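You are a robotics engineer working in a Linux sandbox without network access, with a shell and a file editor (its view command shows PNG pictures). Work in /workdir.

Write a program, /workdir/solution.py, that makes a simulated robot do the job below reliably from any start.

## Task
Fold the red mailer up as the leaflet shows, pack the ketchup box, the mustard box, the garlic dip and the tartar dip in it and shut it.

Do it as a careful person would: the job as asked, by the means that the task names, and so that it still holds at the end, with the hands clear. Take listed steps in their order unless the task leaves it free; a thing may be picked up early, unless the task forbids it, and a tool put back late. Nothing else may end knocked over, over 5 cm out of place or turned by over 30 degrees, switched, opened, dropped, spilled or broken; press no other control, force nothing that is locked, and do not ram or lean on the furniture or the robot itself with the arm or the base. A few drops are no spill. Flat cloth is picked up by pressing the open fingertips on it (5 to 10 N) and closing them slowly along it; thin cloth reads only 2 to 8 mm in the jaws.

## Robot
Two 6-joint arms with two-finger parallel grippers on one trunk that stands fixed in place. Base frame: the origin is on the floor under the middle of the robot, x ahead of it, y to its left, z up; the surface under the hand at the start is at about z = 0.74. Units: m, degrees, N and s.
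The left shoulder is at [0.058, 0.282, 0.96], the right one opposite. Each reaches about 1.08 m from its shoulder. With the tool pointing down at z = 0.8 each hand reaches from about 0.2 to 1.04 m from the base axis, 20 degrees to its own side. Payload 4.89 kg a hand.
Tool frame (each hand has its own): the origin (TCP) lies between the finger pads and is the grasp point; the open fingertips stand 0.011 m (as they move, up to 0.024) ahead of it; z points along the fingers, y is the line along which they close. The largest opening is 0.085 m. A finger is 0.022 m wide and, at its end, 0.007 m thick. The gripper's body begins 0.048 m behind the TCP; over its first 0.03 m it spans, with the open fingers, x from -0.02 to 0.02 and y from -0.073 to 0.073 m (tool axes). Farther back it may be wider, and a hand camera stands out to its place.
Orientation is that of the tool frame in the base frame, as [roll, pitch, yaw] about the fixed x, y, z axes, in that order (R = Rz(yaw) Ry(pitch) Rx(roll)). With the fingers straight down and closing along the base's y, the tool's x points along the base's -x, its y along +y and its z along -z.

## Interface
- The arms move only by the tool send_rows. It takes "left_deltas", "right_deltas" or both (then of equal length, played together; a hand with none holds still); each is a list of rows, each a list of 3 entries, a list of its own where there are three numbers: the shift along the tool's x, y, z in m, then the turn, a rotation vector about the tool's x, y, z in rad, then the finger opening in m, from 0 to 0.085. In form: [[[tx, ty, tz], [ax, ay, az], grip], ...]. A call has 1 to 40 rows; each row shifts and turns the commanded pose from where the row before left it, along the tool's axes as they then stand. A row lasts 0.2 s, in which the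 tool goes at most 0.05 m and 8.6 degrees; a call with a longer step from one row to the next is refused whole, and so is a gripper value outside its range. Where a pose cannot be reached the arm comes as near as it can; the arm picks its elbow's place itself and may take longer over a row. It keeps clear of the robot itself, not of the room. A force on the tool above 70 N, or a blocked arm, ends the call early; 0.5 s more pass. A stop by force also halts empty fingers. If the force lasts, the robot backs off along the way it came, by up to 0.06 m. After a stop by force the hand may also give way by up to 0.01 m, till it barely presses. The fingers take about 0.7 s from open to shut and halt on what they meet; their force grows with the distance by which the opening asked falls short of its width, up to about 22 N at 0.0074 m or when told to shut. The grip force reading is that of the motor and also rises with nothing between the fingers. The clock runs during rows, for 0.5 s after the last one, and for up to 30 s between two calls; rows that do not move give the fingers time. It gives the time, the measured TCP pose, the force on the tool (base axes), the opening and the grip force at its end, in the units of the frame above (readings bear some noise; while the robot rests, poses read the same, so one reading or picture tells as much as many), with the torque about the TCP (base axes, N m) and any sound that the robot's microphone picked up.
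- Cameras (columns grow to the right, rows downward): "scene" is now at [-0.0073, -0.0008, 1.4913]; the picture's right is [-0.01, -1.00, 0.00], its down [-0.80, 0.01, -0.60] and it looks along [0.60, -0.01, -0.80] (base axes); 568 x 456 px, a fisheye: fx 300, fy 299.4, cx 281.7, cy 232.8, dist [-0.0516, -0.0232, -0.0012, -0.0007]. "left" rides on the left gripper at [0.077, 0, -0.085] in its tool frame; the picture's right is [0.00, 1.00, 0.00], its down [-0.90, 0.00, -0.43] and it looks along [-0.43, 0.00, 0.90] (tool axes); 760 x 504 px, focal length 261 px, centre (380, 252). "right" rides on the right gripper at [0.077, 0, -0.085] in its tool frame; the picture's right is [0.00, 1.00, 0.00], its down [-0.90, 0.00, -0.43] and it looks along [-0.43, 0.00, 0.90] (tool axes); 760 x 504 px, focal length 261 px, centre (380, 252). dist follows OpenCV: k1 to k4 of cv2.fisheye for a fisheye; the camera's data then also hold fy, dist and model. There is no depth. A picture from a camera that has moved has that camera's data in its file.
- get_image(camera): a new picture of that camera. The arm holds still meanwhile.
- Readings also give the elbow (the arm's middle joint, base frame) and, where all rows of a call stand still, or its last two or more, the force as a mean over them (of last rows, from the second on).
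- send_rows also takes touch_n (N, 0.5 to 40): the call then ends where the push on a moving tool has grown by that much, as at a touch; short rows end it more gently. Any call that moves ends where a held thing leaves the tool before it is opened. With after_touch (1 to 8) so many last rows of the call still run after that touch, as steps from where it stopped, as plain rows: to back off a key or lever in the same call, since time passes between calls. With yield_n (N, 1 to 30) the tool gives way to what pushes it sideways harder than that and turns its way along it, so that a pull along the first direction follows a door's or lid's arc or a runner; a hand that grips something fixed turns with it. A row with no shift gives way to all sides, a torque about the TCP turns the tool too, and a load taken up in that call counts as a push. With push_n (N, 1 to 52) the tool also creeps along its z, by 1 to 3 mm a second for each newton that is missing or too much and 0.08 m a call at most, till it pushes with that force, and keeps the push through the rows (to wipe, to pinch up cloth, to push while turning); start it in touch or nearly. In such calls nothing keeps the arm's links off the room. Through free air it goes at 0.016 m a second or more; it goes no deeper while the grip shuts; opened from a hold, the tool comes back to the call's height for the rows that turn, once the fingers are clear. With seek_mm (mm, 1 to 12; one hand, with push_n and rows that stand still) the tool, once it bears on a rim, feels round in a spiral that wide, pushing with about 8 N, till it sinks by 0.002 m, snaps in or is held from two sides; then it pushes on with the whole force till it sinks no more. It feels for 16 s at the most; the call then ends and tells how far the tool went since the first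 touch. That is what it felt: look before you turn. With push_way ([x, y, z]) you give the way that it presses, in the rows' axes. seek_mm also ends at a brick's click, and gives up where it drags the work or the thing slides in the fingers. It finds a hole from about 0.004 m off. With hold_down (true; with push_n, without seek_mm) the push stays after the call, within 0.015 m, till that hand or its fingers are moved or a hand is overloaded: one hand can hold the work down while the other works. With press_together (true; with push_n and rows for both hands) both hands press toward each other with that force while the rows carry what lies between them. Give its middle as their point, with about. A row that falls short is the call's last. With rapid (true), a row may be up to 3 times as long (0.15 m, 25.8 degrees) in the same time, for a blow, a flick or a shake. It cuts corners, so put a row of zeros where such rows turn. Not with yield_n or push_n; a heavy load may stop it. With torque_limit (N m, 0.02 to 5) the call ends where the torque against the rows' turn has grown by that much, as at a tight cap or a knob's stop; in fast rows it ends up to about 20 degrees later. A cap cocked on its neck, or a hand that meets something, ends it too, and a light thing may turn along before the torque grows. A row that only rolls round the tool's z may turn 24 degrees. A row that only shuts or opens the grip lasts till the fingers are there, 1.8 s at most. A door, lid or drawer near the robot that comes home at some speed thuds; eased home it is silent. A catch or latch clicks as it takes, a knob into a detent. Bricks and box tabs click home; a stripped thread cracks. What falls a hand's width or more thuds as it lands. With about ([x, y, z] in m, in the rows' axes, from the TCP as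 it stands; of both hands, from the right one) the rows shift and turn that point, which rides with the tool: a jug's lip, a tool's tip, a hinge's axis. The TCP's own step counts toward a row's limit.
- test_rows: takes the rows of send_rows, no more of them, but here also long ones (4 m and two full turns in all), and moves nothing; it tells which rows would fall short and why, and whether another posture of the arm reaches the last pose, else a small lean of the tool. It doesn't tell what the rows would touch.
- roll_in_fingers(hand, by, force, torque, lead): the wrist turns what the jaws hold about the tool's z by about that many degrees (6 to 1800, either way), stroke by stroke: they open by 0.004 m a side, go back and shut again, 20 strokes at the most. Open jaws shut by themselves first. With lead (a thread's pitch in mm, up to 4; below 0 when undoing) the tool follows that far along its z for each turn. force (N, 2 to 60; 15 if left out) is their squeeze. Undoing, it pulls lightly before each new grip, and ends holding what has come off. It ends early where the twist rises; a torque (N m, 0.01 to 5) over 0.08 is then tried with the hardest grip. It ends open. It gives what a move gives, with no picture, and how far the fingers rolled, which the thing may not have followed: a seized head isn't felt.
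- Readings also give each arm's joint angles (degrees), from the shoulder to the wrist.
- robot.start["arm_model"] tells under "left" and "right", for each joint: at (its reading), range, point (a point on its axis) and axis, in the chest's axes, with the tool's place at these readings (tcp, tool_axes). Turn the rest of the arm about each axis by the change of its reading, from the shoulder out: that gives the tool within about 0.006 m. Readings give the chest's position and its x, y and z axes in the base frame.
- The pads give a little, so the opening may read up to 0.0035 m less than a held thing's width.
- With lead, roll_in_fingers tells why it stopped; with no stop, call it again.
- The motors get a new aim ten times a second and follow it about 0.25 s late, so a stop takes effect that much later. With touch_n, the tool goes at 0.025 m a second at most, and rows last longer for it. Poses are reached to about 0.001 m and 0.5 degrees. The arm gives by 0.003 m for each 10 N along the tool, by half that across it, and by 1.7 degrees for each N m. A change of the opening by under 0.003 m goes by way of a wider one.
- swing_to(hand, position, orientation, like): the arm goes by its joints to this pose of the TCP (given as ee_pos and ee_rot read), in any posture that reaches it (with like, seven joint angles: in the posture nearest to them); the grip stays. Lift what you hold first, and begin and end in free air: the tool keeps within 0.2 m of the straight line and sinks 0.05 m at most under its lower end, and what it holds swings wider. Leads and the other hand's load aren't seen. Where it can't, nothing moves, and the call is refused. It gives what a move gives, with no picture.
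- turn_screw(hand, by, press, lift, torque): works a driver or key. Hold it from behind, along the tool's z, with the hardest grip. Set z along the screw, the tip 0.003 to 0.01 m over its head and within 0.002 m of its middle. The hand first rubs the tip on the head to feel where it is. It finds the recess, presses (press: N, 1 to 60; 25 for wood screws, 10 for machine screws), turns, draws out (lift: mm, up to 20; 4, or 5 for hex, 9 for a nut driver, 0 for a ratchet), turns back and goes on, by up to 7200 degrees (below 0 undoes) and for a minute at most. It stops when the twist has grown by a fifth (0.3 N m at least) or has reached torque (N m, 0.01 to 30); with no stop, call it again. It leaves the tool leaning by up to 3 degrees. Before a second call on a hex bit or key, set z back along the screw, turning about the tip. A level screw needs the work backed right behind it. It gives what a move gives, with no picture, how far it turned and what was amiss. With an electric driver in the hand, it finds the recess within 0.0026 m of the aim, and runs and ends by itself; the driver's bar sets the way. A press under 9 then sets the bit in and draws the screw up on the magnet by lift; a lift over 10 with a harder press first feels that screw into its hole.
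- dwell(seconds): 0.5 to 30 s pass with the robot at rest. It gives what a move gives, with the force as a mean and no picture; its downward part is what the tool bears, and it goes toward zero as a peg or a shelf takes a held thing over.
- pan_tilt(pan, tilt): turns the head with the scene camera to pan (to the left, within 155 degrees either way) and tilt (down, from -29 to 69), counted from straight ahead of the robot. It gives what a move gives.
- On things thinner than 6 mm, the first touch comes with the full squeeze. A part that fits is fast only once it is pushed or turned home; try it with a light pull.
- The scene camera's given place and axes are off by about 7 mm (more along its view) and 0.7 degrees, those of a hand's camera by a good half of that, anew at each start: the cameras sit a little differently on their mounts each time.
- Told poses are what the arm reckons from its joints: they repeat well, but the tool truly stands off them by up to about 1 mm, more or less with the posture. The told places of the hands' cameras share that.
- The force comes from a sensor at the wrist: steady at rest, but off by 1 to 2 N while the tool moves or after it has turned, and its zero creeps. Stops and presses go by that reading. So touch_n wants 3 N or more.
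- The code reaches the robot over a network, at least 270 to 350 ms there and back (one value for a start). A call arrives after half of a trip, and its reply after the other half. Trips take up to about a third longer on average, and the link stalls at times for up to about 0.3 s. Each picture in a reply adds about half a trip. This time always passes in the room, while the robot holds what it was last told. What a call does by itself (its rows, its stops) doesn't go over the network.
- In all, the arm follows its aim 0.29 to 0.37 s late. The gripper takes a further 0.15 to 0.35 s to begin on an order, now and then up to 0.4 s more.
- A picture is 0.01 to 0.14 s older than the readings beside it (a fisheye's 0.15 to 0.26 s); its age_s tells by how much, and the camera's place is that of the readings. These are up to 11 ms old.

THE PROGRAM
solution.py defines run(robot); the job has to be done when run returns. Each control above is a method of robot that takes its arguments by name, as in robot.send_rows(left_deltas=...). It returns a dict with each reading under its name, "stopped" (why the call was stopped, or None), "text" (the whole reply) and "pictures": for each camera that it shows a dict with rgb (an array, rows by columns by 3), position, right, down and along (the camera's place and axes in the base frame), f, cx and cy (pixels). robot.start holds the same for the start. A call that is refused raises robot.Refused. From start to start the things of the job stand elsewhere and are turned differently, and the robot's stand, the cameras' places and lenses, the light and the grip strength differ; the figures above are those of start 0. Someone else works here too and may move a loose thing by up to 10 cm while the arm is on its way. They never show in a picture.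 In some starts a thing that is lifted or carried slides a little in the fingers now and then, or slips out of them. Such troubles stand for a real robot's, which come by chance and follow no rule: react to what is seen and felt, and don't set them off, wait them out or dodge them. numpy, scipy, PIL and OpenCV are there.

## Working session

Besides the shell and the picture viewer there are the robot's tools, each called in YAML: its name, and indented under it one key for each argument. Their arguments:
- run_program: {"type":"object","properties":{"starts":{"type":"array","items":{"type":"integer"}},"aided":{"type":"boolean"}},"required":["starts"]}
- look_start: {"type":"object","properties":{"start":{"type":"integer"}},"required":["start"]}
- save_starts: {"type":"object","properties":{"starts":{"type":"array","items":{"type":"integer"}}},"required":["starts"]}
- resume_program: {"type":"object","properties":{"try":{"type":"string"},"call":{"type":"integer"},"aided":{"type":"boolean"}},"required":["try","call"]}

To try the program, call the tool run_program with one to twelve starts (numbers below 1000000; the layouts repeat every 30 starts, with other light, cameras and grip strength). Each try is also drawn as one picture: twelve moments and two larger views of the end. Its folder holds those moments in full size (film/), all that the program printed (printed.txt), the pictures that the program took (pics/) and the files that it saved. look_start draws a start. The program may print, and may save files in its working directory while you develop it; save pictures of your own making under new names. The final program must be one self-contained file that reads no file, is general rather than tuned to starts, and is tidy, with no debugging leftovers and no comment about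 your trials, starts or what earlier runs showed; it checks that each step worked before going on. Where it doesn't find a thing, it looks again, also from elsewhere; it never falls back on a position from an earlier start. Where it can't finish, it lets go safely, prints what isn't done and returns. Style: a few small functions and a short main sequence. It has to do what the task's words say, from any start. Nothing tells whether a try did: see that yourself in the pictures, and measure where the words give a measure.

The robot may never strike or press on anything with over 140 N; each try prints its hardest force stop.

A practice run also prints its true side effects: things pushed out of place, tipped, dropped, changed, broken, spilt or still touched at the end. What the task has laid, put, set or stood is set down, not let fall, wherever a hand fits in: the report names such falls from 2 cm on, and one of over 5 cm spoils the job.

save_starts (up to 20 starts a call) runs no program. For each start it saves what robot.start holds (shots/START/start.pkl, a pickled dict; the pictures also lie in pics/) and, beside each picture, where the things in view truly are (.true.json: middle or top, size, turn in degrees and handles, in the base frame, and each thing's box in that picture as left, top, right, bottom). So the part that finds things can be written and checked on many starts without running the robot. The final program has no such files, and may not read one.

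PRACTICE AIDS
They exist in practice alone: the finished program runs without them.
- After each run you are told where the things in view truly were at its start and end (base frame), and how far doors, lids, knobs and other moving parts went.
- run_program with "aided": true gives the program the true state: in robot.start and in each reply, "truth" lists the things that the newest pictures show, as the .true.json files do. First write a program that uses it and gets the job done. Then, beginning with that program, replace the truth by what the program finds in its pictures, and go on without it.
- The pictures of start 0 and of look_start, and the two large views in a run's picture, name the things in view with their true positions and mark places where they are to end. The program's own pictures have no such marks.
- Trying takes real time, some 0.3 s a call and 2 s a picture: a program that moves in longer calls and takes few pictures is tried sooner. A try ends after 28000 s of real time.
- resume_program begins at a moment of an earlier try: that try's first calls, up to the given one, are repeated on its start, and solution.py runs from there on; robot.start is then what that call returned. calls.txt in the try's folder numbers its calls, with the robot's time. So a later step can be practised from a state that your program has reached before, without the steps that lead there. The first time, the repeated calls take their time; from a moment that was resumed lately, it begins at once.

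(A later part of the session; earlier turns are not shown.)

```bash
cd /workdir; cat runs/066*/log.txt | sed 's/LFE.*ag/ag/; s/ w0//g' | cut -c1-110 | grep -v -e ' look ' -e confirm
```

```text
#324 683s run |l[11,20,157] F[0,0,0] BW=87 FW=86 L=60 LFE=90 LIW=95 LLW=88 LOW=90 LWT=84 M=[614,228,741,4,0] R
@@ #327 real19 [613.4,226.2,4.0] FW90 BW87 L61 TF36 ag0.98 err[-0.6,-1.8,0.0] FW+4 LFE-5 LWT-3 LIW+4 RFE-5
#328 690s hold |r[36,-112,86] F[3,0,-5] 
#330 693s hold |r[36,-111,73] F[1,0,17] RIW=94 RWT=86
#331 694s hold |r[36,-111,72] F[0,-1,21] RWT=88
#332 698s tuck_flap |l[-59,-25,156] F[1,-1,2] (r[-1,-1,22]) RIW=92
#333 701s tuck_flap |l[-52,-25,122] F[-6,-1,5] (r[0,-1,20]) BW=85 L=62 TF=87
#334 703s tuck_flap |l[-66,-26,89] F[-14,-1,28] (r[2,-1,19]) L=70
#335 705s tuck_flap |l[-84,-24,143] F[1,-2,2] (r[1,-1,21]) L=72 TF=48
#336 706s tuck_flap |r[6,-152,169] F[3,0,-5] L=60
@@ #339 real69 [615.0,226.9,3.6] FW88 BW85 L60 TF46 ag0.98 err[0.0,-1.1,-0.4] FW+3 LFE-5 LWT-3 LIW+4 RFE-5 RWT
#340 716s hold |r[36,-112,86] F[3,0,-5] 
#342 718s hold |r[36,-111,72] F[1,-3,16] 
#343 719s hold |r[36,-111,72] F[-1,-2,23] 
#344 723s tuck_flap |l[-53,-25,157] F[-1,-2,3] (r[-1,-2,21]) mus=[620,201,753,-177,0]
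#345 726s tuck_flap |l[-49,-25,121] F[-7,1,7] (r[1,-2,21]) M=[616,229,742,3,0] TF=95 gar=[647,264,753,100,0]
#346 728s tuck_flap |l[-63,-24,79] F[-7,1,5] (r[2,-1,22]) L=81 TF=92 ket=[619,162,753,-178,0] tar=[588,260,754
#347 731s tuck_flap |l[-80,-25,143] F[0,-2,2] (r[2,-1,21]) gar=[649,264,753,99,0]
#348 732s tuck_flap |r[6,-152,169] F[3,0,-6] 
@@ #351 real116 [616.9,227.1,3.0] FW87 BW84 L81 TF91 ag0.97 err[-0.1,-1.9,-0.0] LFE-6 LIW+4 RFE-5 RWT-8 RIW+8
#352 740s press_lid |l[-10,20,131] F[0,0,1] 
#354 744s press_lid |l[-27,20,71] F[0,0,4] L=96 TF=83
#355 746s press_lid |l[-11,20,128] F[0,0,0] 
@@ #358 real135 [617.2,227.4,3.1] FW86 BW84 L95 TF85 ag0.97 err[0.2,-1.6,0.1] LFE-6 LIW+3 RFE-5 RWT-7 RIW+8
```

```bash
cd /workdir && wc -l src/*.py && cat mk.sh
```

```text
  118 src/a_model.py
  131 src/b_see.py
  290 src/c_rig.py
  208 src/d_fold.py
  158 src/e_pack.py
   95 src/f_shut.py
   89 src/g_main.py
 1089 total
#!/bin/bash
cd /workdir; cat src/*.py "$@" > solution.py; python3 -m py_compile solution.py; date +%T
```

```bash
cd /workdir && cat src/a_model.py src/c_rig.py
```

```text
"""Folds the red mailer, packs the four sauces in it and shuts it.

Lengths are in mm and angles in degrees. Hand poses are given in the mailer's frame: its origin is on
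the table under the middle of the mailer's floor, U points to the lid, V to the left and UP upward.
"""
import re
from contextlib import suppress
from dataclasses import dataclass, replace

import cv2
import numpy as np
from scipy.ndimage import map_coordinates
from scipy.spatial.transform import Rotation

U, V, UP = np.eye(3)
TABLE = 740.0
HANDS = ('left', 'right')
OUT = {'left': V, 'right': -V}
OTHER = {'left': 'right', 'right': 'left'}


class Failed(Exception):
    """A step did not come out as it should."""


# ---------------------------------------------------------------- geometry

def sin(a):
    return np.sin(np.radians(a))


def cos(a):
    return np.cos(np.radians(a))


def wrap(a, period=360):
    return (a + period / 2) % period - period / 2


def unit(v):
    return np.asarray(v, float) / np.linalg.norm(v, axis=-1, keepdims=True)


def turn(axis, a):
    return cv2.Rodrigues(unit(axis) * np.radians(a))[0]


def axes(z, x):
    """Tool axes with the fingers along z and the camera on the side x."""
    z = unit(z)
    x = unit(x - z * (x @ z))
    return np.column_stack([x, np.cross(z, x), z])


def leaning(toward, a, camera):
    """Tool axes with the fingers down and the wrist leaning by a toward a level direction."""
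    return turn(np.cross(UP, toward), a) @ axes(-UP, camera)


# ---------------------------------------------------------------- shapes of the things

class Shape:
    """Flat convex panels joined by creases. A state holds x, y, the top's z, yaw and each crease's angle."""

    def __init__(self, panels, thickness, colour, ground=None, stride=8):
        self.panels, self.half = panels, thickness / 2
        self.colour, self.ground, self.stride = colour, ground, stride

    def place(self, state):
        """Each panel's corners in the base frame, and the step from there to either of its faces."""
        frames = {None: (turn(UP, state['yaw']), np.array([state['x'], state['y'], state['z'] - self.half]))}
        placed = []
        for name, (parent, hinge, outline) in self.panels.items():
            R, t = frames[parent]
            if parent:
                fold = turn(np.cross(hinge, UP), state[name])
                R, t = R @ fold, t + R @ (hinge - fold @ hinge)
            frames[name] = R, t
            placed.append((np.array(outline) @ R[:, :2].T + t, R[:, 2] * self.half))
        return placed

    def rim(self, state, gap=6):
        """Points along all the panels' edges, with each one's direction and step to the faces."""
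        parts = []
        for (corners, step), (_, _, outline) in zip(self.place(state), self.panels.values()):
            lengths = np.linalg.norm(np.roll(outline, -1, 0) - outline, axis=1)
            marks = np.r_[0, np.cumsum(lengths)]
            share, edge = np.modf(np.interp(np.arange(gap / 2, marks[-1], gap), marks, np.arange(len(marks))))
            along = (np.roll(corners, -1, 0) - corners)[edge.astype(int)]
            parts.append((corners[edge.astype(int)] + along * share[:, None], unit(along), step + 0 * along))
        return [np.vstack(p) for p in zip(*parts)]


def mailer_panels():
    """Each panel of the flat blank: the panel it hangs on, where its crease lies, and its outline."""
    def mirrored(*half):
        return list(half) + [(u, -v) for u, v in reversed(half)]

    panels = {'floor': (None, None, mirrored((-66.5, 108.3), (66.5, 108.3))),
              'front': ('floor', U * -66.5, mirrored((-136, 105), (-66.5, 105))),
              'back': ('floor', U * 66.5, mirrored((66.5, 105), (135.3, 105))),
              'lid': ('back', U * 135.3, mirrored((135.3, 97), (264.9, 97))),
              'flap': ('lid', U * 264.9, mirrored((264.9, 92), (306, 92), (321.5, 86), (327.3, 70)))}
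    ear = [(69.5, 105), (69.5, 167), (118, 167), (131, 143), (133.5, 105)]
    for h in HANDS:
        for name, parent, hinge, outline in (
                ('front ear', 'front', 105, [(-u, v) for u, v in ear]),
                ('back ear', 'back', 105, ear),
                ('wing', 'lid', 97, [(258, 97), (237, 156.5), (192, 156.5), (166, 140), (147, 120), (138, 97)]),
                ('outer', 'floor', 108.3, [(-68, 108.3), (-68, 177.3), (68, 177.3), (68, 108.3)]),
                ('top', f'{h} outer', 177.3, [(-66, 177.3), (-64, 184), (64, 184), (66, 177.3)]),
                ('inner', f'{h} top', 184, [(-64, 184), (-62, 251.5), (62, 251.5), (64, 184)])):
            panels[f'{h} {name}'] = (parent, OUT[h] * hinge, [(u, v * OUT[h][1]) for u, v in outline])
    return panels


MAILER = Shape(mailer_panels(), 3, 'red', ground='wood', stride=16)
CREASES = list(MAILER.panels)[1:]


# ---------------------------------------------------------------- moving

@dataclass
class Tip:
    """A hand's pose: the point between its fingertips, its axes, its opening and whether it squeezes."""
    p: np.ndarray
    R: np.ndarray
    w: float = 0
    squeeze: bool = False

    def __add__(self, shift):
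        return replace(self, p=np.add(self.p, shift))

    def back(self, by):
        return self + self.R[:, 2] * -by

    def lead(self):
        """How far the fingertips stand ahead of the TCP."""
        return np.sqrt(57.5 ** 2 - (self.w / 2 - 5.7) ** 2) - 33.5


def rotation_between(a, b):
    return Rotation.from_matrix(a.R.T @ b.R).as_rotvec()


def blend(a, b, t):
    return Tip(a.p + (b.p - a.p) * t, a.R @ cv2.Rodrigues(rotation_between(a, b) * t)[0], a.w + (b.w - a.w) * t, b.squeeze)


def row(a, b):
    opening = 0.0 if b.squeeze else float(np.clip(b.w, 0, 85)) / 1000
    return [(a.R.T @ (b.p - a.p) / 1000).tolist(), rotation_between(a, b).tolist(), opening]


class Rig:
    """The robot, with what it knows of the mailer. aim holds the commanded TCP poses in the base frame."""

    def __init__(self, robot):
        self.robot, self.reply, self.mounts, self.clicks = robot, robot.start, {}, 0
        self.mailer = {'x': 0, 'y': 0, 'z': TABLE + 3, 'yaw': 0, **dict.fromkeys(CREASES, 0)}
        self.aim = {h: self.tcp(h) for h in HANDS}

    def learn(self, state):
        self.mailer = {k: state[k] for k in self.mailer}
        self.mounts.update({k: value for k, value in state.items() if k not in self.mailer})

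    def frame(self):
        return turn(UP, self.mailer['yaw']), np.array([self.mailer['x'], self.mailer['y'], TABLE])

    def to_base(self, tip):
        R, origin = self.frame()
        return replace(tip, p=origin + R @ tip.p, R=R @ tip.R).back(tip.lead())

    def to_mailer(self, tcp):
        R, origin = self.frame()
        return replace(tcp, p=R.T @ (tcp.p - origin), R=R.T @ tcp.R).back(-tcp.lead())

    def tcp(self, h):
        R = Rotation.from_euler('xyz', self.reply[f'{h}_ee_rot'], degrees=True).as_matrix()
        return Tip(np.array(self.reply[f'{h}_ee_pos']) * 1000, R, min(self.reply[f'{h}_width'] * 1000, 85))

    def at(self, h):
        return self.to_mailer(self.aim[h])

    def measured(self, h):
        return self.to_mailer(self.tcp(h))

    def force(self, h):
        return self.frame()[0].T @ self.reply[f'{h}_contact_force']

    def view(self, camera):
        return View(camera, self.robot.get_image(camera=camera)['pictures'][camera], self.mounts)

    def move(self, paths, speed=200, spin=40, touch=None):
        """Takes each hand through its poses, all in step. Tells whether a touch of that force ended it."""
        paths = {h: [path] if isinstance(path, Tip) else path for h, path in paths.items()}
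        last, poses = self.aim, []
        for i in range(max(map(len, paths.values()))):
            goal = {h: self.to_base(path[min(i, len(path) - 1)]) for h, path in paths.items()}
            seconds = max(max(np.linalg.norm(goal[h].p - last[h].p) / speed, abs(goal[h].w - last[h].w) / 100,
                              np.degrees(np.linalg.norm(rotation_between(last[h], goal[h]))) / spin) for h in goal)
            n = int(seconds / 0.2 - 1e-6) + 1
            poses += [{h: blend(last[h], goal[h], (k + 1) / n) for h in goal} for k in range(n)]
            last = goal
        return self.send(poses, **({'touch_n': touch} if touch else {}))

    def send(self, poses, **options):
        for _ in range(20):
            part = [self.aim] + poses[:40]
            rows = {f'{h}_deltas': [row(a[h], b[h]) for a, b in zip(part, part[1:])] for h in poses[0]}
            try:
                self.reply = self.robot.send_rows(**rows, **options)
            except self.robot.Refused as refusal:
                raise Failed(refusal) from None
            self.clicks += self.reply['text'].count('click')
            stop = self.reply['stopped'] or ('out of reach' in self.reply['text'] and 'out of reach')
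            if stop:
                self.aim = {h: replace(self.tcp(h), w=a.w, squeeze=a.squeeze) for h, a in {**self.aim, **part[-1]}.items()}
                if 'as was asked' in stop:
                    return True
                # Card that slides off a pushing finger also counts as a held thing leaving.
                if 'held thing left' not in stop or any(a.squeeze and not self.holds(h) for h, a in self.aim.items()):
                    raise Failed(stop)
                poses = poses[int(re.search(r'row (\d+)', stop + ' row 1')[1]) - 1:]
            else:
                self.aim, poses = {**self.aim, **part[-1]}, poses[40:]
            if not poses:
                return False
        raise Failed('the move keeps stopping')

    def reaches(self, h, path):
        poses = [self.aim[h], *map(self.to_base, path)]
        return 'short' not in self.robot.test_rows(**{f'{h}_deltas': [row(a, b) for a, b in zip(poses, poses[1:])]})['text']

    def grip(self, hands, w, squeeze=False):
        """Sets the opening with the arms at rest. A squeeze has to find something to hold."""
        self.send([{h: replace(self.aim[h], w=w, squeeze=squeeze) for h in hands}])
        for h in hands if squeeze else ():
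            if not self.holds(h):
                raise Failed('the grip missed')
            self.aim[h].w = self.tcp(h).w

    def holds(self, h):
        return self.aim[h].squeeze and self.tcp(h).w > self.aim[h].w / 3


# ---------------------------------------------------------------- keeping track of the mailer

DOWN = axes(-UP, -U)
POSE_SLACK = {'x': 10, 'y': 10, 'yaw': 3}


def mount_slack(cameras):
    return {(c, i): size * (2 if c == 'scene' else 1) for c in cameras for i, size in enumerate((4, 4, 5, 0.4, 0.4, 0.4))}


def sweep(views, state, before, expected):
    """The likeliest angles of the creases that were to move. One that hardly shows stays as expected."""
    def merit(trial):
        return overlap(MAILER, views, trial) - 5 * sum(abs(trial[k] - a) for k, a in expected.items())

    shares = np.linspace(0, 1.1, 12)
    state = max(({**state, **{k: before[k] + t * (a - before[k]) for k, a in expected.items()}} for t in shares), key=merit)
    for k, a in expected.items():
        state = max([state] + [{**state, k: angle} for angle in (before[k], *shares * a)], key=merit)
    return state


def read_mailer(views, before, expected):
    """The mailer's state in these views, after a step that should have brought some creases to the expected angles."""
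    slack = {**POSE_SLACK, **{k: 2 if k in expected else 0.4 for k in CREASES if before[k] or k in expected}}

    def settle(guess):
        return fit(MAILER, views, sweep(views, fit(MAILER, views, guess, slack, (30, 24, 18, 14, 10, 7)), before, expected), slack)

    fits = [settle({**before, **expected})]
    if agreement(MAILER, views, fits[0]) < 0.7:
        fits += [settle(search(MAILER, views, guess, 130, guess['yaw'] + np.arange(-40, 41, 5)))
                 for guess in (before, {**before, **expected})]
    return max(fits, key=lambda s: agreement(MAILER, views, s))


def look(rig, expected=None):
    """Raises both hands beside the mailer and measures its place and its creases."""
    for height, spread in ((200, 170), (290, 150)):
        corners = np.vstack([c for c, _ in MAILER.place({**rig.mailer, **(expected or {}), 'x': 0, 'y': 0, 'yaw': 0})])
        middle = (corners[:, 0].min() + corners[:, 0].max()) / 2
        rig.move({h: Tip(U * max(middle - 55, -50) + OUT[h] * spread + UP * height, DOWN, rig.aim[h].w) for h in HANDS})
        views = [rig.view(h) for h in HANDS]
        state = read_mailer(views, rig.mailer, expected or {})
        if agreement(MAILER, views, state) > 0.6:
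            rig.mailer = state
            return views
    raise Failed('the mailer cannot be made out')


def confirm(rig, h):
    """A last glance from a hand that is about to touch: the mailer has to be where it was."""
    view = rig.view(h)
    state = fit(MAILER, [view], rig.mailer, POSE_SLACK, (14, 7, 4))
    if agreement(MAILER, [view], state) < 0.45 or max(abs(state[k] - rig.mailer[k]) for k in POSE_SLACK) > 5:
        raise Failed('the mailer has been moved')
    return view


def survey(rig):
    """Finds the flat blank anywhere on the table, and gives the views of all three cameras."""
    rig.mailer.update(x=0, y=0, yaw=0)
    for x, y, pan in ((480, 100, 12), (560, 220, 30), (420, -50, -10)):
        rig.move({h: [rig.at(h) + UP * max(0, 300 - rig.at(h).p[2]), Tip(OUT[h] * 230 + (x, y, 300), DOWN, 85)] for h in HANDS})
        rig.robot.pan_tilt(pan=pan, tilt=55)
        views = [rig.view(c) for c in ('scene', *HANDS)]
        state = search(MAILER, views[:1], {**rig.mailer, 'x': 550, 'y': y}, 400, np.arange(0, 360, 6))
        state = fit(MAILER, views[:1], state, {'x': 30, 'y': 30, 'yaw': 10})
        state = fit(MAILER, views, state, {**POSE_SLACK, **mount_slack(v.name for v in views)}, (20, 14, 10, 7, 5, 3))
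        if agreement(MAILER, views, state) > 0.7:
            rig.learn(state)
            return views
    raise Failed('the flat mailer is not in sight')


def calibrate(rig):
    """Learns how the cameras sit, from views of the flat blank with the wrists turned three ways."""
    views = []
    for camera in (-V, V, -U):
        rig.move({h: [Tip(U * 30 + OUT[h] * 150 + UP * 200, R, 85) for R in (DOWN, axes(-UP, camera))] for h in HANDS})
        views += [rig.view(h) for h in HANDS]
    views.append(rig.view('scene'))
    state = fit(MAILER, views, rig.mailer, {**POSE_SLACK, **mount_slack(v.name for v in views)}, (20, 14, 10, 7, 5, 3, 2, 2))
    if agreement(MAILER, views, state) < 0.85:
        raise Failed('the views of the blank disagree')
    rig.learn(state)


# ---------------------------------------------------------------- laying the blank out

BALANCE = U * 70
CELL = 5
GROUND = np.stack(np.meshgrid(np.arange(0, 1200, CELL), np.arange(-700, 900, CELL), TABLE, indexing='ij'), -1)[:, :, 0]


def table_room(views, blank):
    """For each cell of GROUND, how far the bare table, or the blank on it, reaches to every side."""
    bare = np.zeros(GROUND.shape[:2], np.uint8)
    front = 0
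    for view in views:
        pixels = view.project(GROUND)
        card = cv2.dilate(sample(view.silhouette(MAILER, blank), pixels, 0), np.ones((3, 3)))
        bare |= card | (sample(view.colour['wood'], pixels, -1) > 0)
        # The floor may have the table's colour, but the table's front edge shows as a step all across.
        light = np.log(np.dstack([sample(c, pixels, np.nan) for c in cv2.split(np.float32(view.camera['rgb']) + 6)]))
        light[cv2.dilate(card, np.ones((7, 7))) > 0] = np.nan
        stepped = (abs(light[2:] - light[:-2]).max(-1) > 0.2).sum(1) * CELL > 400
        front = max([front, *np.flatnonzero(stepped & (GROUND[1:-1, 0, 0] < blank['x'])) + 1])
    bare[:front + 1] = 0
    bare = cv2.medianBlur(bare, 5)
    return CELL * (cv2.distanceTransform(bare, cv2.DIST_L2, 3) - cv2.distanceTransform(1 - bare, cv2.DIST_L2, 3))


def work_place(views, blank):
    """Where the blank, lid away from the robot, has bare table all round it and on its way there."""
    room = table_room(views, blank)
    rim = MAILER.rim({**blank, 'x': 0, 'y': 0, 'yaw': 0}, 25)[0] - BALANCE
    start = np.array([blank['x'], blank['y'], 0]) + turn(UP, blank['yaw']) @ BALANCE

    def crowding(points, margin):
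        return np.max(margin - map_coordinates(room, ((points - GROUND[0, 0])[:, :2] / CELL).T, order=1), initial=0)

    def cost(place):
        way = np.vstack([start + t * (place + BALANCE - start) + rim @ turn(UP, blank['yaw'] * (1 - t)).T
                         for t in np.linspace(0.2, 1, 9)])
        fingers = place + np.array([(-160, -80, 0), (385, 0, 0), (0, 280, 0), (0, -280, 0), (130, -260, 0)])
        return crowding(way[way[:, 0] > place[0] - 100], 25) + 2 * crowding(fingers, 30) + np.linalg.norm(place - (460, 220, 0)) / 10

    # Far to the left, the right arm has little room between the left shoulder and the end of its reach.
    return min((np.array([x, y, 0]) for x in range(450, 571, 10) for y in range(150, 331, 10)
                if 450 + (y - 260) * 0.5 <= x <= 490 + (330 - y) * 1.2), key=cost)


def slide_blank(rig, goal, yaw):
    """Cages the blank between shut fingertips in two opposite inside corners and slides its BALANCE to the goal."""
    frame, origin = rig.frame()
    shift, by = frame.T @ (goal - origin) * (1, 1, 0) - BALANCE, wrap(yaw - rig.mailer['yaw'])
    corner = max((U * u + V * v for u in (82.5, -82.5) for v in (181, -181)), key=lambda c: turn(UP, yaw - by / 2) @ c @ (1, 6, 0))
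    apart = {h: turn(UP, by / 2) @ unit(corner) * OUT[h][1] for h in HANDS}
    # Tilted both ways, the fingertips glide on one corner and do not snag.
    cage = {h: Tip(corner * OUT[h][1] + UP * 1.2, leaning(apart[h], -10, apart[h]) @ turn(U, 7)) for h in HANDS}
    wide = {h: np.sign(corner) * OUT[h][1] * 9 for h in HANDS}
    rig.move({h: [cage[h] + wide[h] + UP * z for z in (120, 14)] for h in HANDS})
    confirm(rig, 'scene')
    rig.move({h: [cage[h] + wide[h], cage[h]] for h in HANDS}, speed=25)
    rig.move({h: [replace(cage[h], p=BALANCE + shift * t + turn(UP, by * t) @ (cage[h].p - BALANCE))
                  for t in np.linspace(0, 1, 16)] for h in HANDS}, speed=50)
    rig.move({h: [rig.at(h) + turn(UP, by) @ wide[h] + UP * z for z in (4, 120)] for h in HANDS})


def lay_out(rig):
    """Brings the flat blank to its work place."""
    views = survey(rig)
    place, yaw = work_place(views, rig.mailer), rig.mailer['yaw']
    frame, origin = rig.frame()
    start = origin + frame @ BALANCE
    for t in np.linspace(0, 1, int(abs(yaw) / 56) + 2)[1:]:
        slide_blank(rig, start + t * (place + BALANCE - start), yaw * (1 - t))
        survey(rig)
    calibrate(rig)
    if np.hypot(rig.mailer['x'] - place[0], rig.mailer['y'] - place[1]) > 20 or abs(rig.mailer['yaw']) > 8:
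        raise Failed('the blank did not follow the fingers')
```

```bash
cd /workdir && cat src/b_see.py src/d_fold.py
```

```text
# ---------------------------------------------------------------- seeing

# Bounds of log(red / green) and log(green / blue), counted from those of the table top.
COLOURS = {'wood': [(-0.12, -0.14), (0.2, 0.3)], 'red': [(0.28, -0.6), (9, 0.3)],
           'yellow': [(-0.3, 0.35), (0.4, 9)], 'green': [(-9, -0.05), (-0.4, 9)],
           'blue': [(-9, -9), (-0.3, -0.55)]}


class View:
    """A picture with its camera. mounts holds how far each camera sits off its told place."""

    def __init__(self, name, picture, mounts):
        self.name, self.camera, self.mounts = name, picture, mounts
        self.centre = np.array(picture['position']) * 1000
        self.axes = np.column_stack([picture[k] for k in ('right', 'down', 'along')])
        rgb = cv2.GaussianBlur(np.float32(picture['rgb']), (0, 0), 0.8) + 6
        chroma = np.log(rgb[..., :2] / rgb[..., 1:])
        woody = (abs(chroma - (0.2, 0.38)) < 0.2).all(-1) & (rgb[..., 1] > 60)
        chroma -= np.median(chroma[woody], 0) if woody.mean() > 0.02 else (0.2, 0.3)
        red, green, blue = cv2.split(rgb)
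        chroma[(red > 255) & (green > np.maximum(215, blue + 18)) & (blue > 120)] = 0  # overexposed wood
        self.colour = {k: np.minimum(chroma - low, high - chroma).min(-1) for k, (low, high) in COLOURS.items()}
        self.votes = {k: np.float32(c > 0) - (self.colour['wood'] > 0) for k, c in self.colour.items()}

    def project(self, points, state=None):
        mount = np.array([(state or {}).get((self.name, i), self.mounts.get((self.name, i), 0.0)) for i in range(6)])
        seen = ((points - self.centre) @ self.axes - mount[:3]) @ cv2.Rodrigues(np.radians(mount[3:]))[0]
        c = self.camera
        flat = seen[..., :2] / np.maximum(seen[..., 2:], 10)
        if 'dist' in c:
            r = np.linalg.norm(flat, axis=-1, keepdims=True) + 1e-9
            flat *= np.arctan(r) * np.polyval([*c['dist'][::-1], 1], np.arctan(r) ** 2) / r
        return flat * (c['f'], c.get('fy', c['f'])) + (c['cx'], c['cy'])

    def silhouette(self, shape, state):
        mask = np.zeros(self.colour['red'].shape, np.uint8)
        for corners, step in shape.place(state):
            pixels = self.project(np.vstack([corners + step, corners - step]), state)
            cv2.fillConvexPoly(mask, cv2.convexHull(np.int32(pixels.round())), 1)
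        return mask

    def contour(self, shape, state):
        """The rim's points that lie on the silhouette: their numbers, faces, pixels and outward normals."""
        points, along, step = shape.rim(state)
        pixels = self.project(points, state)
        normal = unit((self.project(points + along, state) - pixels + 1e-9)[:, ::-1] * (1, -1))
        index = np.tile(np.arange(len(points)), 2)
        normal = np.vstack([normal, -normal])
        face = np.sign(((self.project(points + step, state) - pixels)[index] * normal).sum(1))[:, None]
        pixels = self.project(points[index] + face * step[index], state)
        beyond = pixels[:, None] + normal[:, None] * np.array([[1.5], [3], [5]])
        clear = (sample(self.silhouette(shape, state), beyond, 1) == 0).all(1)
        return index[clear], face[clear], pixels[clear], normal[clear]

    def edge_offsets(self, shape, pixels, normal, reach):
        """How far along its normal each point is from the nearest edge of the shape's colour."""
        s = np.arange(-reach, reach + 3.1, 0.5)
        line = pixels[:, None] + normal[:, None] * s[:, None]
        inside = sample(self.colour[shape.colour], line, np.nan)
        before, after = inside[:, :-6], inside[:, 1:-5]
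        edge = (before > 0) & (after <= 0)
        if shape.ground:
            edge &= sample(self.colour[shape.ground], line[:, 6:], -1) > 0
        offsets = np.where(edge, s[:-6] + 0.5 * before / np.maximum(before - after, 1e-9), np.inf)
        return offsets[np.arange(len(offsets)), abs(offsets).argmin(1)]


def sample(image, pixels, outside):
    return map_coordinates(image, [pixels[..., 1], pixels[..., 0]], order=1, cval=outside)


def fit(shape, views, state, slack, reaches=(14, 10, 7, 5, 3, 3)):
    """Moves the values named in slack, the more readily the more slack they have, till the outline lies on the edges seen."""
    keys, sigma = list(slack), np.array(list(slack.values()), float)
    start = np.array([state.get(k, 0.0) for k in keys])
    change = np.zeros(len(keys))

    def moved(by):
        return {**state, **dict(zip(keys, start + sigma * by))}

    def outward(trial, contours):
        points, _, step = shape.rim(trial)
        return np.concatenate([(view.project(points[i] + face * step[i], trial) * normal).sum(1)
                               for view, (i, face, _, normal) in zip(views, contours)])

    for reach in reaches:
        contours = [view.contour(shape, moved(change)) for view in views]
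        offsets = np.concatenate([v.edge_offsets(shape, *c[2:], reach) for v, c in zip(views, contours)])
        found = np.isfinite(offsets)
        now = outward(moved(change), contours)
        slopes = np.array([outward(moved(change + d), contours) - now for d in np.eye(len(keys)) / 100])[:, found] * 100
        update = np.zeros(len(keys))
        for _ in range(4):
            weighted = slopes / (1 + ((offsets[found] - update @ slopes) / (reach / 4)) ** 2)
            update = np.linalg.solve(weighted @ slopes.T + np.eye(len(keys)), weighted @ offsets[found] - change)
        change += update
    return moved(change)


def agreement(shape, views, state, reach=2.5):
    """The share of the outline in plain sight that has an edge right on it."""
    hits = in_sight = 0
    for view in views:
        _, _, pixels, normal = view.contour(shape, state)
        hit = np.isfinite(view.edge_offsets(shape, pixels, normal, reach))
        plain = np.maximum(view.colour[shape.colour], view.colour[shape.ground]) if shape.ground else 1 + 0 * view.colour['red']
        hits += hit.sum()
        in_sight += (hit | (np.minimum(*[sample(plain, pixels + d * normal, -1) for d in (-3, 3)]) > 0)).sum()
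    return hits / (in_sight + 5)


def overlap(shape, views, state):
    """Pixels of the shape's colour within its silhouette, less those of bare table."""
    return sum(cv2.sumElems(view.votes[shape.colour] * view.silhouette(shape, state))[0] for view in views)


def search(shape, views, state, span, yaws):
    """The best of the turns, each at the place within span where the most of the shape shows its colour."""
    home = {**state, 'x': 0, 'y': 0, 'yaw': 0}
    points = np.vstack([0.88 * corners + 0.12 * corners.mean(0) + step for corners, step in shape.place(home)])
    steps = np.arange(-span, span + 1, shape.stride)
    spots = np.array([(state['x'] + a, state['y'] + b, 0) for a in steps for b in steps])
    votes = [cv2.GaussianBlur(view.votes[shape.colour], (0, 0), 2) for view in views]
    best = []
    for yaw in yaws:
        placed = spots[:, None] + points @ turn(UP, yaw).T
        x, y, _ = spots[sum(sample(v, view.project(placed), 0).sum(1) for view, v in zip(views, votes)).argmax()]
        best.append({**state, 'x': x, 'y': y, 'yaw': wrap(yaw)})
    return max(best, key=lambda trial: overlap(shape, views, trial))


# ---------------------------------------------------------------- folding the walls

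def hold(rig, h, tip, force=36):
    """Pins the card at that pose with shut fingers; the arm is a spring of about 3 N a mm."""
    rig.move({h: [tip + UP * 100, tip + UP * 14]})
    confirm(rig, OTHER[h])
    wanted = rig.force(h)[2] + force
    rig.move({h: tip + UP * (-force / 3)}, speed=25)
    rig.move({h: rig.at(h) + UP * np.clip((rig.force(h)[2] - wanted) / 3, -5, 5)}, speed=25)


def let_go(rig, *hands):
    rig.move({h: rig.at(h) + UP * max(30, 115 - rig.at(h).p[2]) for h in hands})


def on_face(point, normal, R):
    """Shut fingers whose side lies against a panel at that point."""
    return Tip(point + normal * (1.5 + abs(normal @ R[:, :2]) @ (11, 4.4)), R)


def raised(out, a):
    return out * cos(a) + UP * sin(a)


def skim(rig, h, tip, inward):
    """Sets the fingertips beside the card, just clear of the table, whose height they first feel on the card."""
    rig.move({h: tip + inward + UP * 8}, speed=40)
    sag = rig.at(h).p[2] - rig.measured(h).p[2]
    rig.move({h: tip + inward}, speed=25)
    rise = rig.measured(h).p[2] - tip.p[2] + sag - 2
    rig.move({h: [tip + inward + UP * 7, tip + UP * 7, tip + UP * rise]}, speed=30)
    return rise


def lift_edge(rig, h, hinge, out, length, camera, bite, to=90):
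    """Presses a fingertip on the cut edge of a flat panel and takes it up by friction."""
    R = leaning(out, -1, camera)

    def at(r, z):
        return Tip(hinge + out * (r + 11) + UP * (z + 0.2), R)

    rig.move({h: [at(length + 7, 100), at(length - 15, 14)]})
    z = skim(rig, h, at(length + 6, 0), out * -26)
    idle, r = rig.force(h), length - bite / 3.2
    for _ in range(4):
        rig.move({h: at(r, z)}, speed=15)
        lacking = bite - (rig.force(h) - idle) @ out
        if lacking < 1.5 or r < length - 9:
            break
        r -= lacking / 2.8
    angles = np.r_[2, 5:30:5, 30:to + 1:10]
    radii = r - np.interp(angles, (10, 30, 60), (0, 1.2, 2))
    rig.move({h: [at(r * cos(a) + 1.5 * sin(a), 1.5 + r * sin(a) - 1.5 * cos(a)) for a, r in zip(angles, radii)]}, speed=50)
    rig.move({h: [at(10, length + 20), at(70, length + 20)]})


def overfold(rig, h, hinge, out, R, start, to):
    """Pushes a wall far past upright, so that it springs back to about upright."""
    def at(a):
        return on_face(hinge + UP * 1.5 + raised(out, a) * 55, raised(out, a - 90), R)

    rig.move({h: [at(a) for a in np.linspace(start, 130, 11)]}, speed=100)
    rig.move({h: [at(a) for a in np.linspace(140, to, 4)]}, speed=50)
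    rig.move({h: [at(a) for a in np.linspace(to - 10, 65, 8)]}, speed=100)


def lift_flap(rig):
    """Bends the tuck flap up, which lets a finger under the lid."""
    hold(rig, 'right', Tip(U * 160 + UP * 6.5, leaning(unit((-2, -1, 0)), 35, -V)), 26)
    lift_edge(rig, 'left', U * 264.9, U, 62.5, -U, bite=13, to=100)
    let_go(rig, *HANDS)


def fold_back(rig):
    """Hooks the lid up under its flap, then pushes the back wall over from behind."""
    def hook(a):
        r = np.interp(a, (3.5, 8, 12, 18, 25, 90), (227, 222, 216, 212, 210, 206))
        return Tip((77.5, 80, -8.5) + raised(U, a) * r, leaning(V, 50, -U))

    hold(rig, 'right', Tip(np.array([-30, -10, 6.5]), leaning(unit((-2, -1, 0)), 35, -V)), 24)
    if rig.mailer['back'] < 20:
        rig.move({'left': [hook(3.5) + (-60, 130, 130), hook(3.5) + (0, 35, 30)]})
        rig.move({'left': [hook(3.5) + V * 35] + [hook(a) for a in (3.5, 8, 12, 18, *range(25, 111, 5))]}, speed=100)
        rig.move({'left': [hook(110) + (0, 30, 30), hook(110) + (100, 130, 30)]})
    R = leaning(U, 5, V)
    rig.move({'left': [Tip(np.array(p), R) for p in ((280, 230, 100), (290, 50, 25))]})
    overfold(rig, 'left', U * 66.5 + V * 50, U, leaning(U, 40, V), 25, 168)
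    rig.move({'left': [Tip(np.array(p), R) for p in ((250, 50, 100), (230, 230, 200))], 'right': rig.at('right') + (0, 0, 40)})


def hold_for_front(rig, v):
    hold(rig, 'left', Tip(np.array([20, v, 4.2]), leaning(V, 35, -U)), 40)


def lift_front(rig):
    hold_for_front(rig, -42)
    lift_edge(rig, 'right', U * -66.5 - V * 80, -U, 69, -U, bite=13)
    let_go(rig, *HANDS)


def fold_front(rig):
    hold_for_front(rig, -5)
    rig.move({'right': [Tip(np.array([-150, -85, z]), DOWN) for z in (110, 35)]})
    overfold(rig, 'right', U * -66.5 - V * 85, -U, leaning(-U, 10, -U), 40, 170)
    let_go(rig, *HANDS)


def hold_floor(rig, h):
    hold(rig, h, Tip(OUT[h] * 50 + UP * 4.9, leaning(OUT[h], 10, OUT[h])))


def fold_ears(rig, h):
    """Sweeps the two ears on a hand's side far in, so that they spring back to about square."""
    out = OUT[h]

    def at(end, a):
        R = turn(np.cross(end, UP), 15) @ leaning(out, np.interp(a, (50, 110), (50, 25)), -U)
        return on_face(end * 66.5 + out * 105 + UP * 15 + (out * cos(a) - end * sin(a)) * 43, end * cos(a) + out * sin(a), R)

    hold_floor(rig, OTHER[h])
    for name, end in (('front', -U), ('back', U)):
        if rig.mailer[f'{h} {name} ear'] < 65:
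            first = Tip(end * 130 + out * 148 + UP * 15, at(end, 0).R)
            rig.move({h: [first + (out * 45 + UP * 80 - end * 130), first + (out * 45 + UP * 40), first + out * 30, first]
                      + [at(end, a) for a in range(0, 91, 15)]}, speed=150)
            rig.move({h: [at(end, a) for a in range(105, 166, 15)]}, speed=100)
            rig.move({h: [at(end, a) for a in (145, 125, 100, 75)] + [at(end, 75) + (out * 30 + UP * 70)]})
    let_go(rig, *HANDS)


def lift_inner(rig, h):
    hold_floor(rig, OTHER[h])
    lift_edge(rig, h, OUT[h] * 184, OUT[h], 67, OUT[h], bite=10)
    let_go(rig, *HANDS)


def raise_outer(rig, h):
    """Grips the inner wall upright and carries the outer wall up by it."""
    out = OUT[h]

    def at(v, z, w):
        return Tip(out * v + UP * z, DOWN, w)

    hold_floor(rig, OTHER[h])
    rig.move({h: [at(212, 90, 70), at(212, 24, 70), at(190, 40, 60), at(184, 48, 20), at(184, 48, 0)]}, speed=150)
    rig.move({h: [at(108.3, 42, 0) + raised(out, a) * 75.7 for a in range(10, 81, 10)]}, speed=70)
    rig.grip([h], 20)
    rig.move({h: [at(160, 135, 65), at(200, 150, 65)]}, speed=80)
    let_go(rig, OTHER[h])


def steady_end_walls(rig, h):
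    """Presses a side's two ears down between the jaws, which draws the front and back walls upright."""
    def at(z, w):
        return Tip(OUT[h] * 109 + UP * z, axes(-UP, OUT[h]), w)

    rig.move({h: [at(130, 85), at(82, 85)]})
    confirm(rig, OTHER[h])
    rig.move({h: [at(75, 85), at(74, 75), at(70, 55), at(65, 40), at(61, 32), at(58, 32)]}, speed=10)


def on_wall(h, u):
    """Shut fingertips across the top of a rolled side wall."""
    return Tip(U * u + OUT[h] * 112.5 + UP * 72, leaning(U, 6, -OUT[h]))


def seat_side(rig, h):
    hold(rig, h, on_wall(h, 0), 28)
    let_go(rig, h)


def roll_side(rig, h):
    """Creases the inner wall over the ears, forks both walls upright and presses the tabs into their slots."""
    out, other = OUT[h], OTHER[h]

    def thumb(v, z):
        return Tip(out * v + UP * z + raised(out, -25) * 5, leaning(out, 25, -U))

    def fork(v, z, lean, w):
        return Tip(out * v + UP * z - raised(out, -lean) * w / 2, leaning(out, lean, -U), w)

    def pinch(v, z, w):
        return Tip(U * 5 + out * v + UP * z, leaning(-U, 22, -U), w)

    if rig.mailer[f'{other} outer'] > 80:
        hold_floor(rig, other)
    else:
        steady_end_walls(rig, other)
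    rig.move({h: [thumb(*p) for p in ((260, 110), (230, 50), (180, 58), (150, 78), (125, 86), (108, 88))]}, speed=150)
    rig.move({h: [thumb(*p) for p in ((103, 87), (99, 84.5), (95, 80.5), (92, 75), (90.5, 67))]}, speed=25)
    rig.move({h: [thumb(92, 80), thumb(110, 100), thumb(200, 110)]}, speed=150)
    rig.move({h: [fork(*p, 45, 60) for p in ((250, 80), (230, 38), (190, 38), (160, 46), (130, 52), (111.5, 55))]}, speed=100)
    rig.move({h: [fork(111, 55, 20, 55), fork(110, 50, 0, 50), fork(110, 32, 0, 50)]}, speed=40, spin=30)
    rig.move({other: [rig.at(other) + UP * 120, rig.at(other) + (UP * 140 - out * 120)]}, speed=120)
    rig.move({h: [pinch(86, 30, 50), pinch(92, 22, 36), pinch(99, 20, 22), pinch(104, 20, 10)]}, speed=20, spin=20)
    rig.grip([h], 0)
    rig.grip([h], 6)
    clicks = rig.clicks
    for z in (8, 4, 1, -2, -4, -6, -8):
        rig.move({h: pinch(104, z, 6)}, speed=20)
        if rig.clicks >= clicks + 2:
            break
    rig.move({h: pinch(104, 13, 6)}, speed=30)
    w = 40 if rig.clicks > clicks else 65
    rig.grip([h], w)
    rig.move({h: pinch(104, 115, w)}, speed=80)
```

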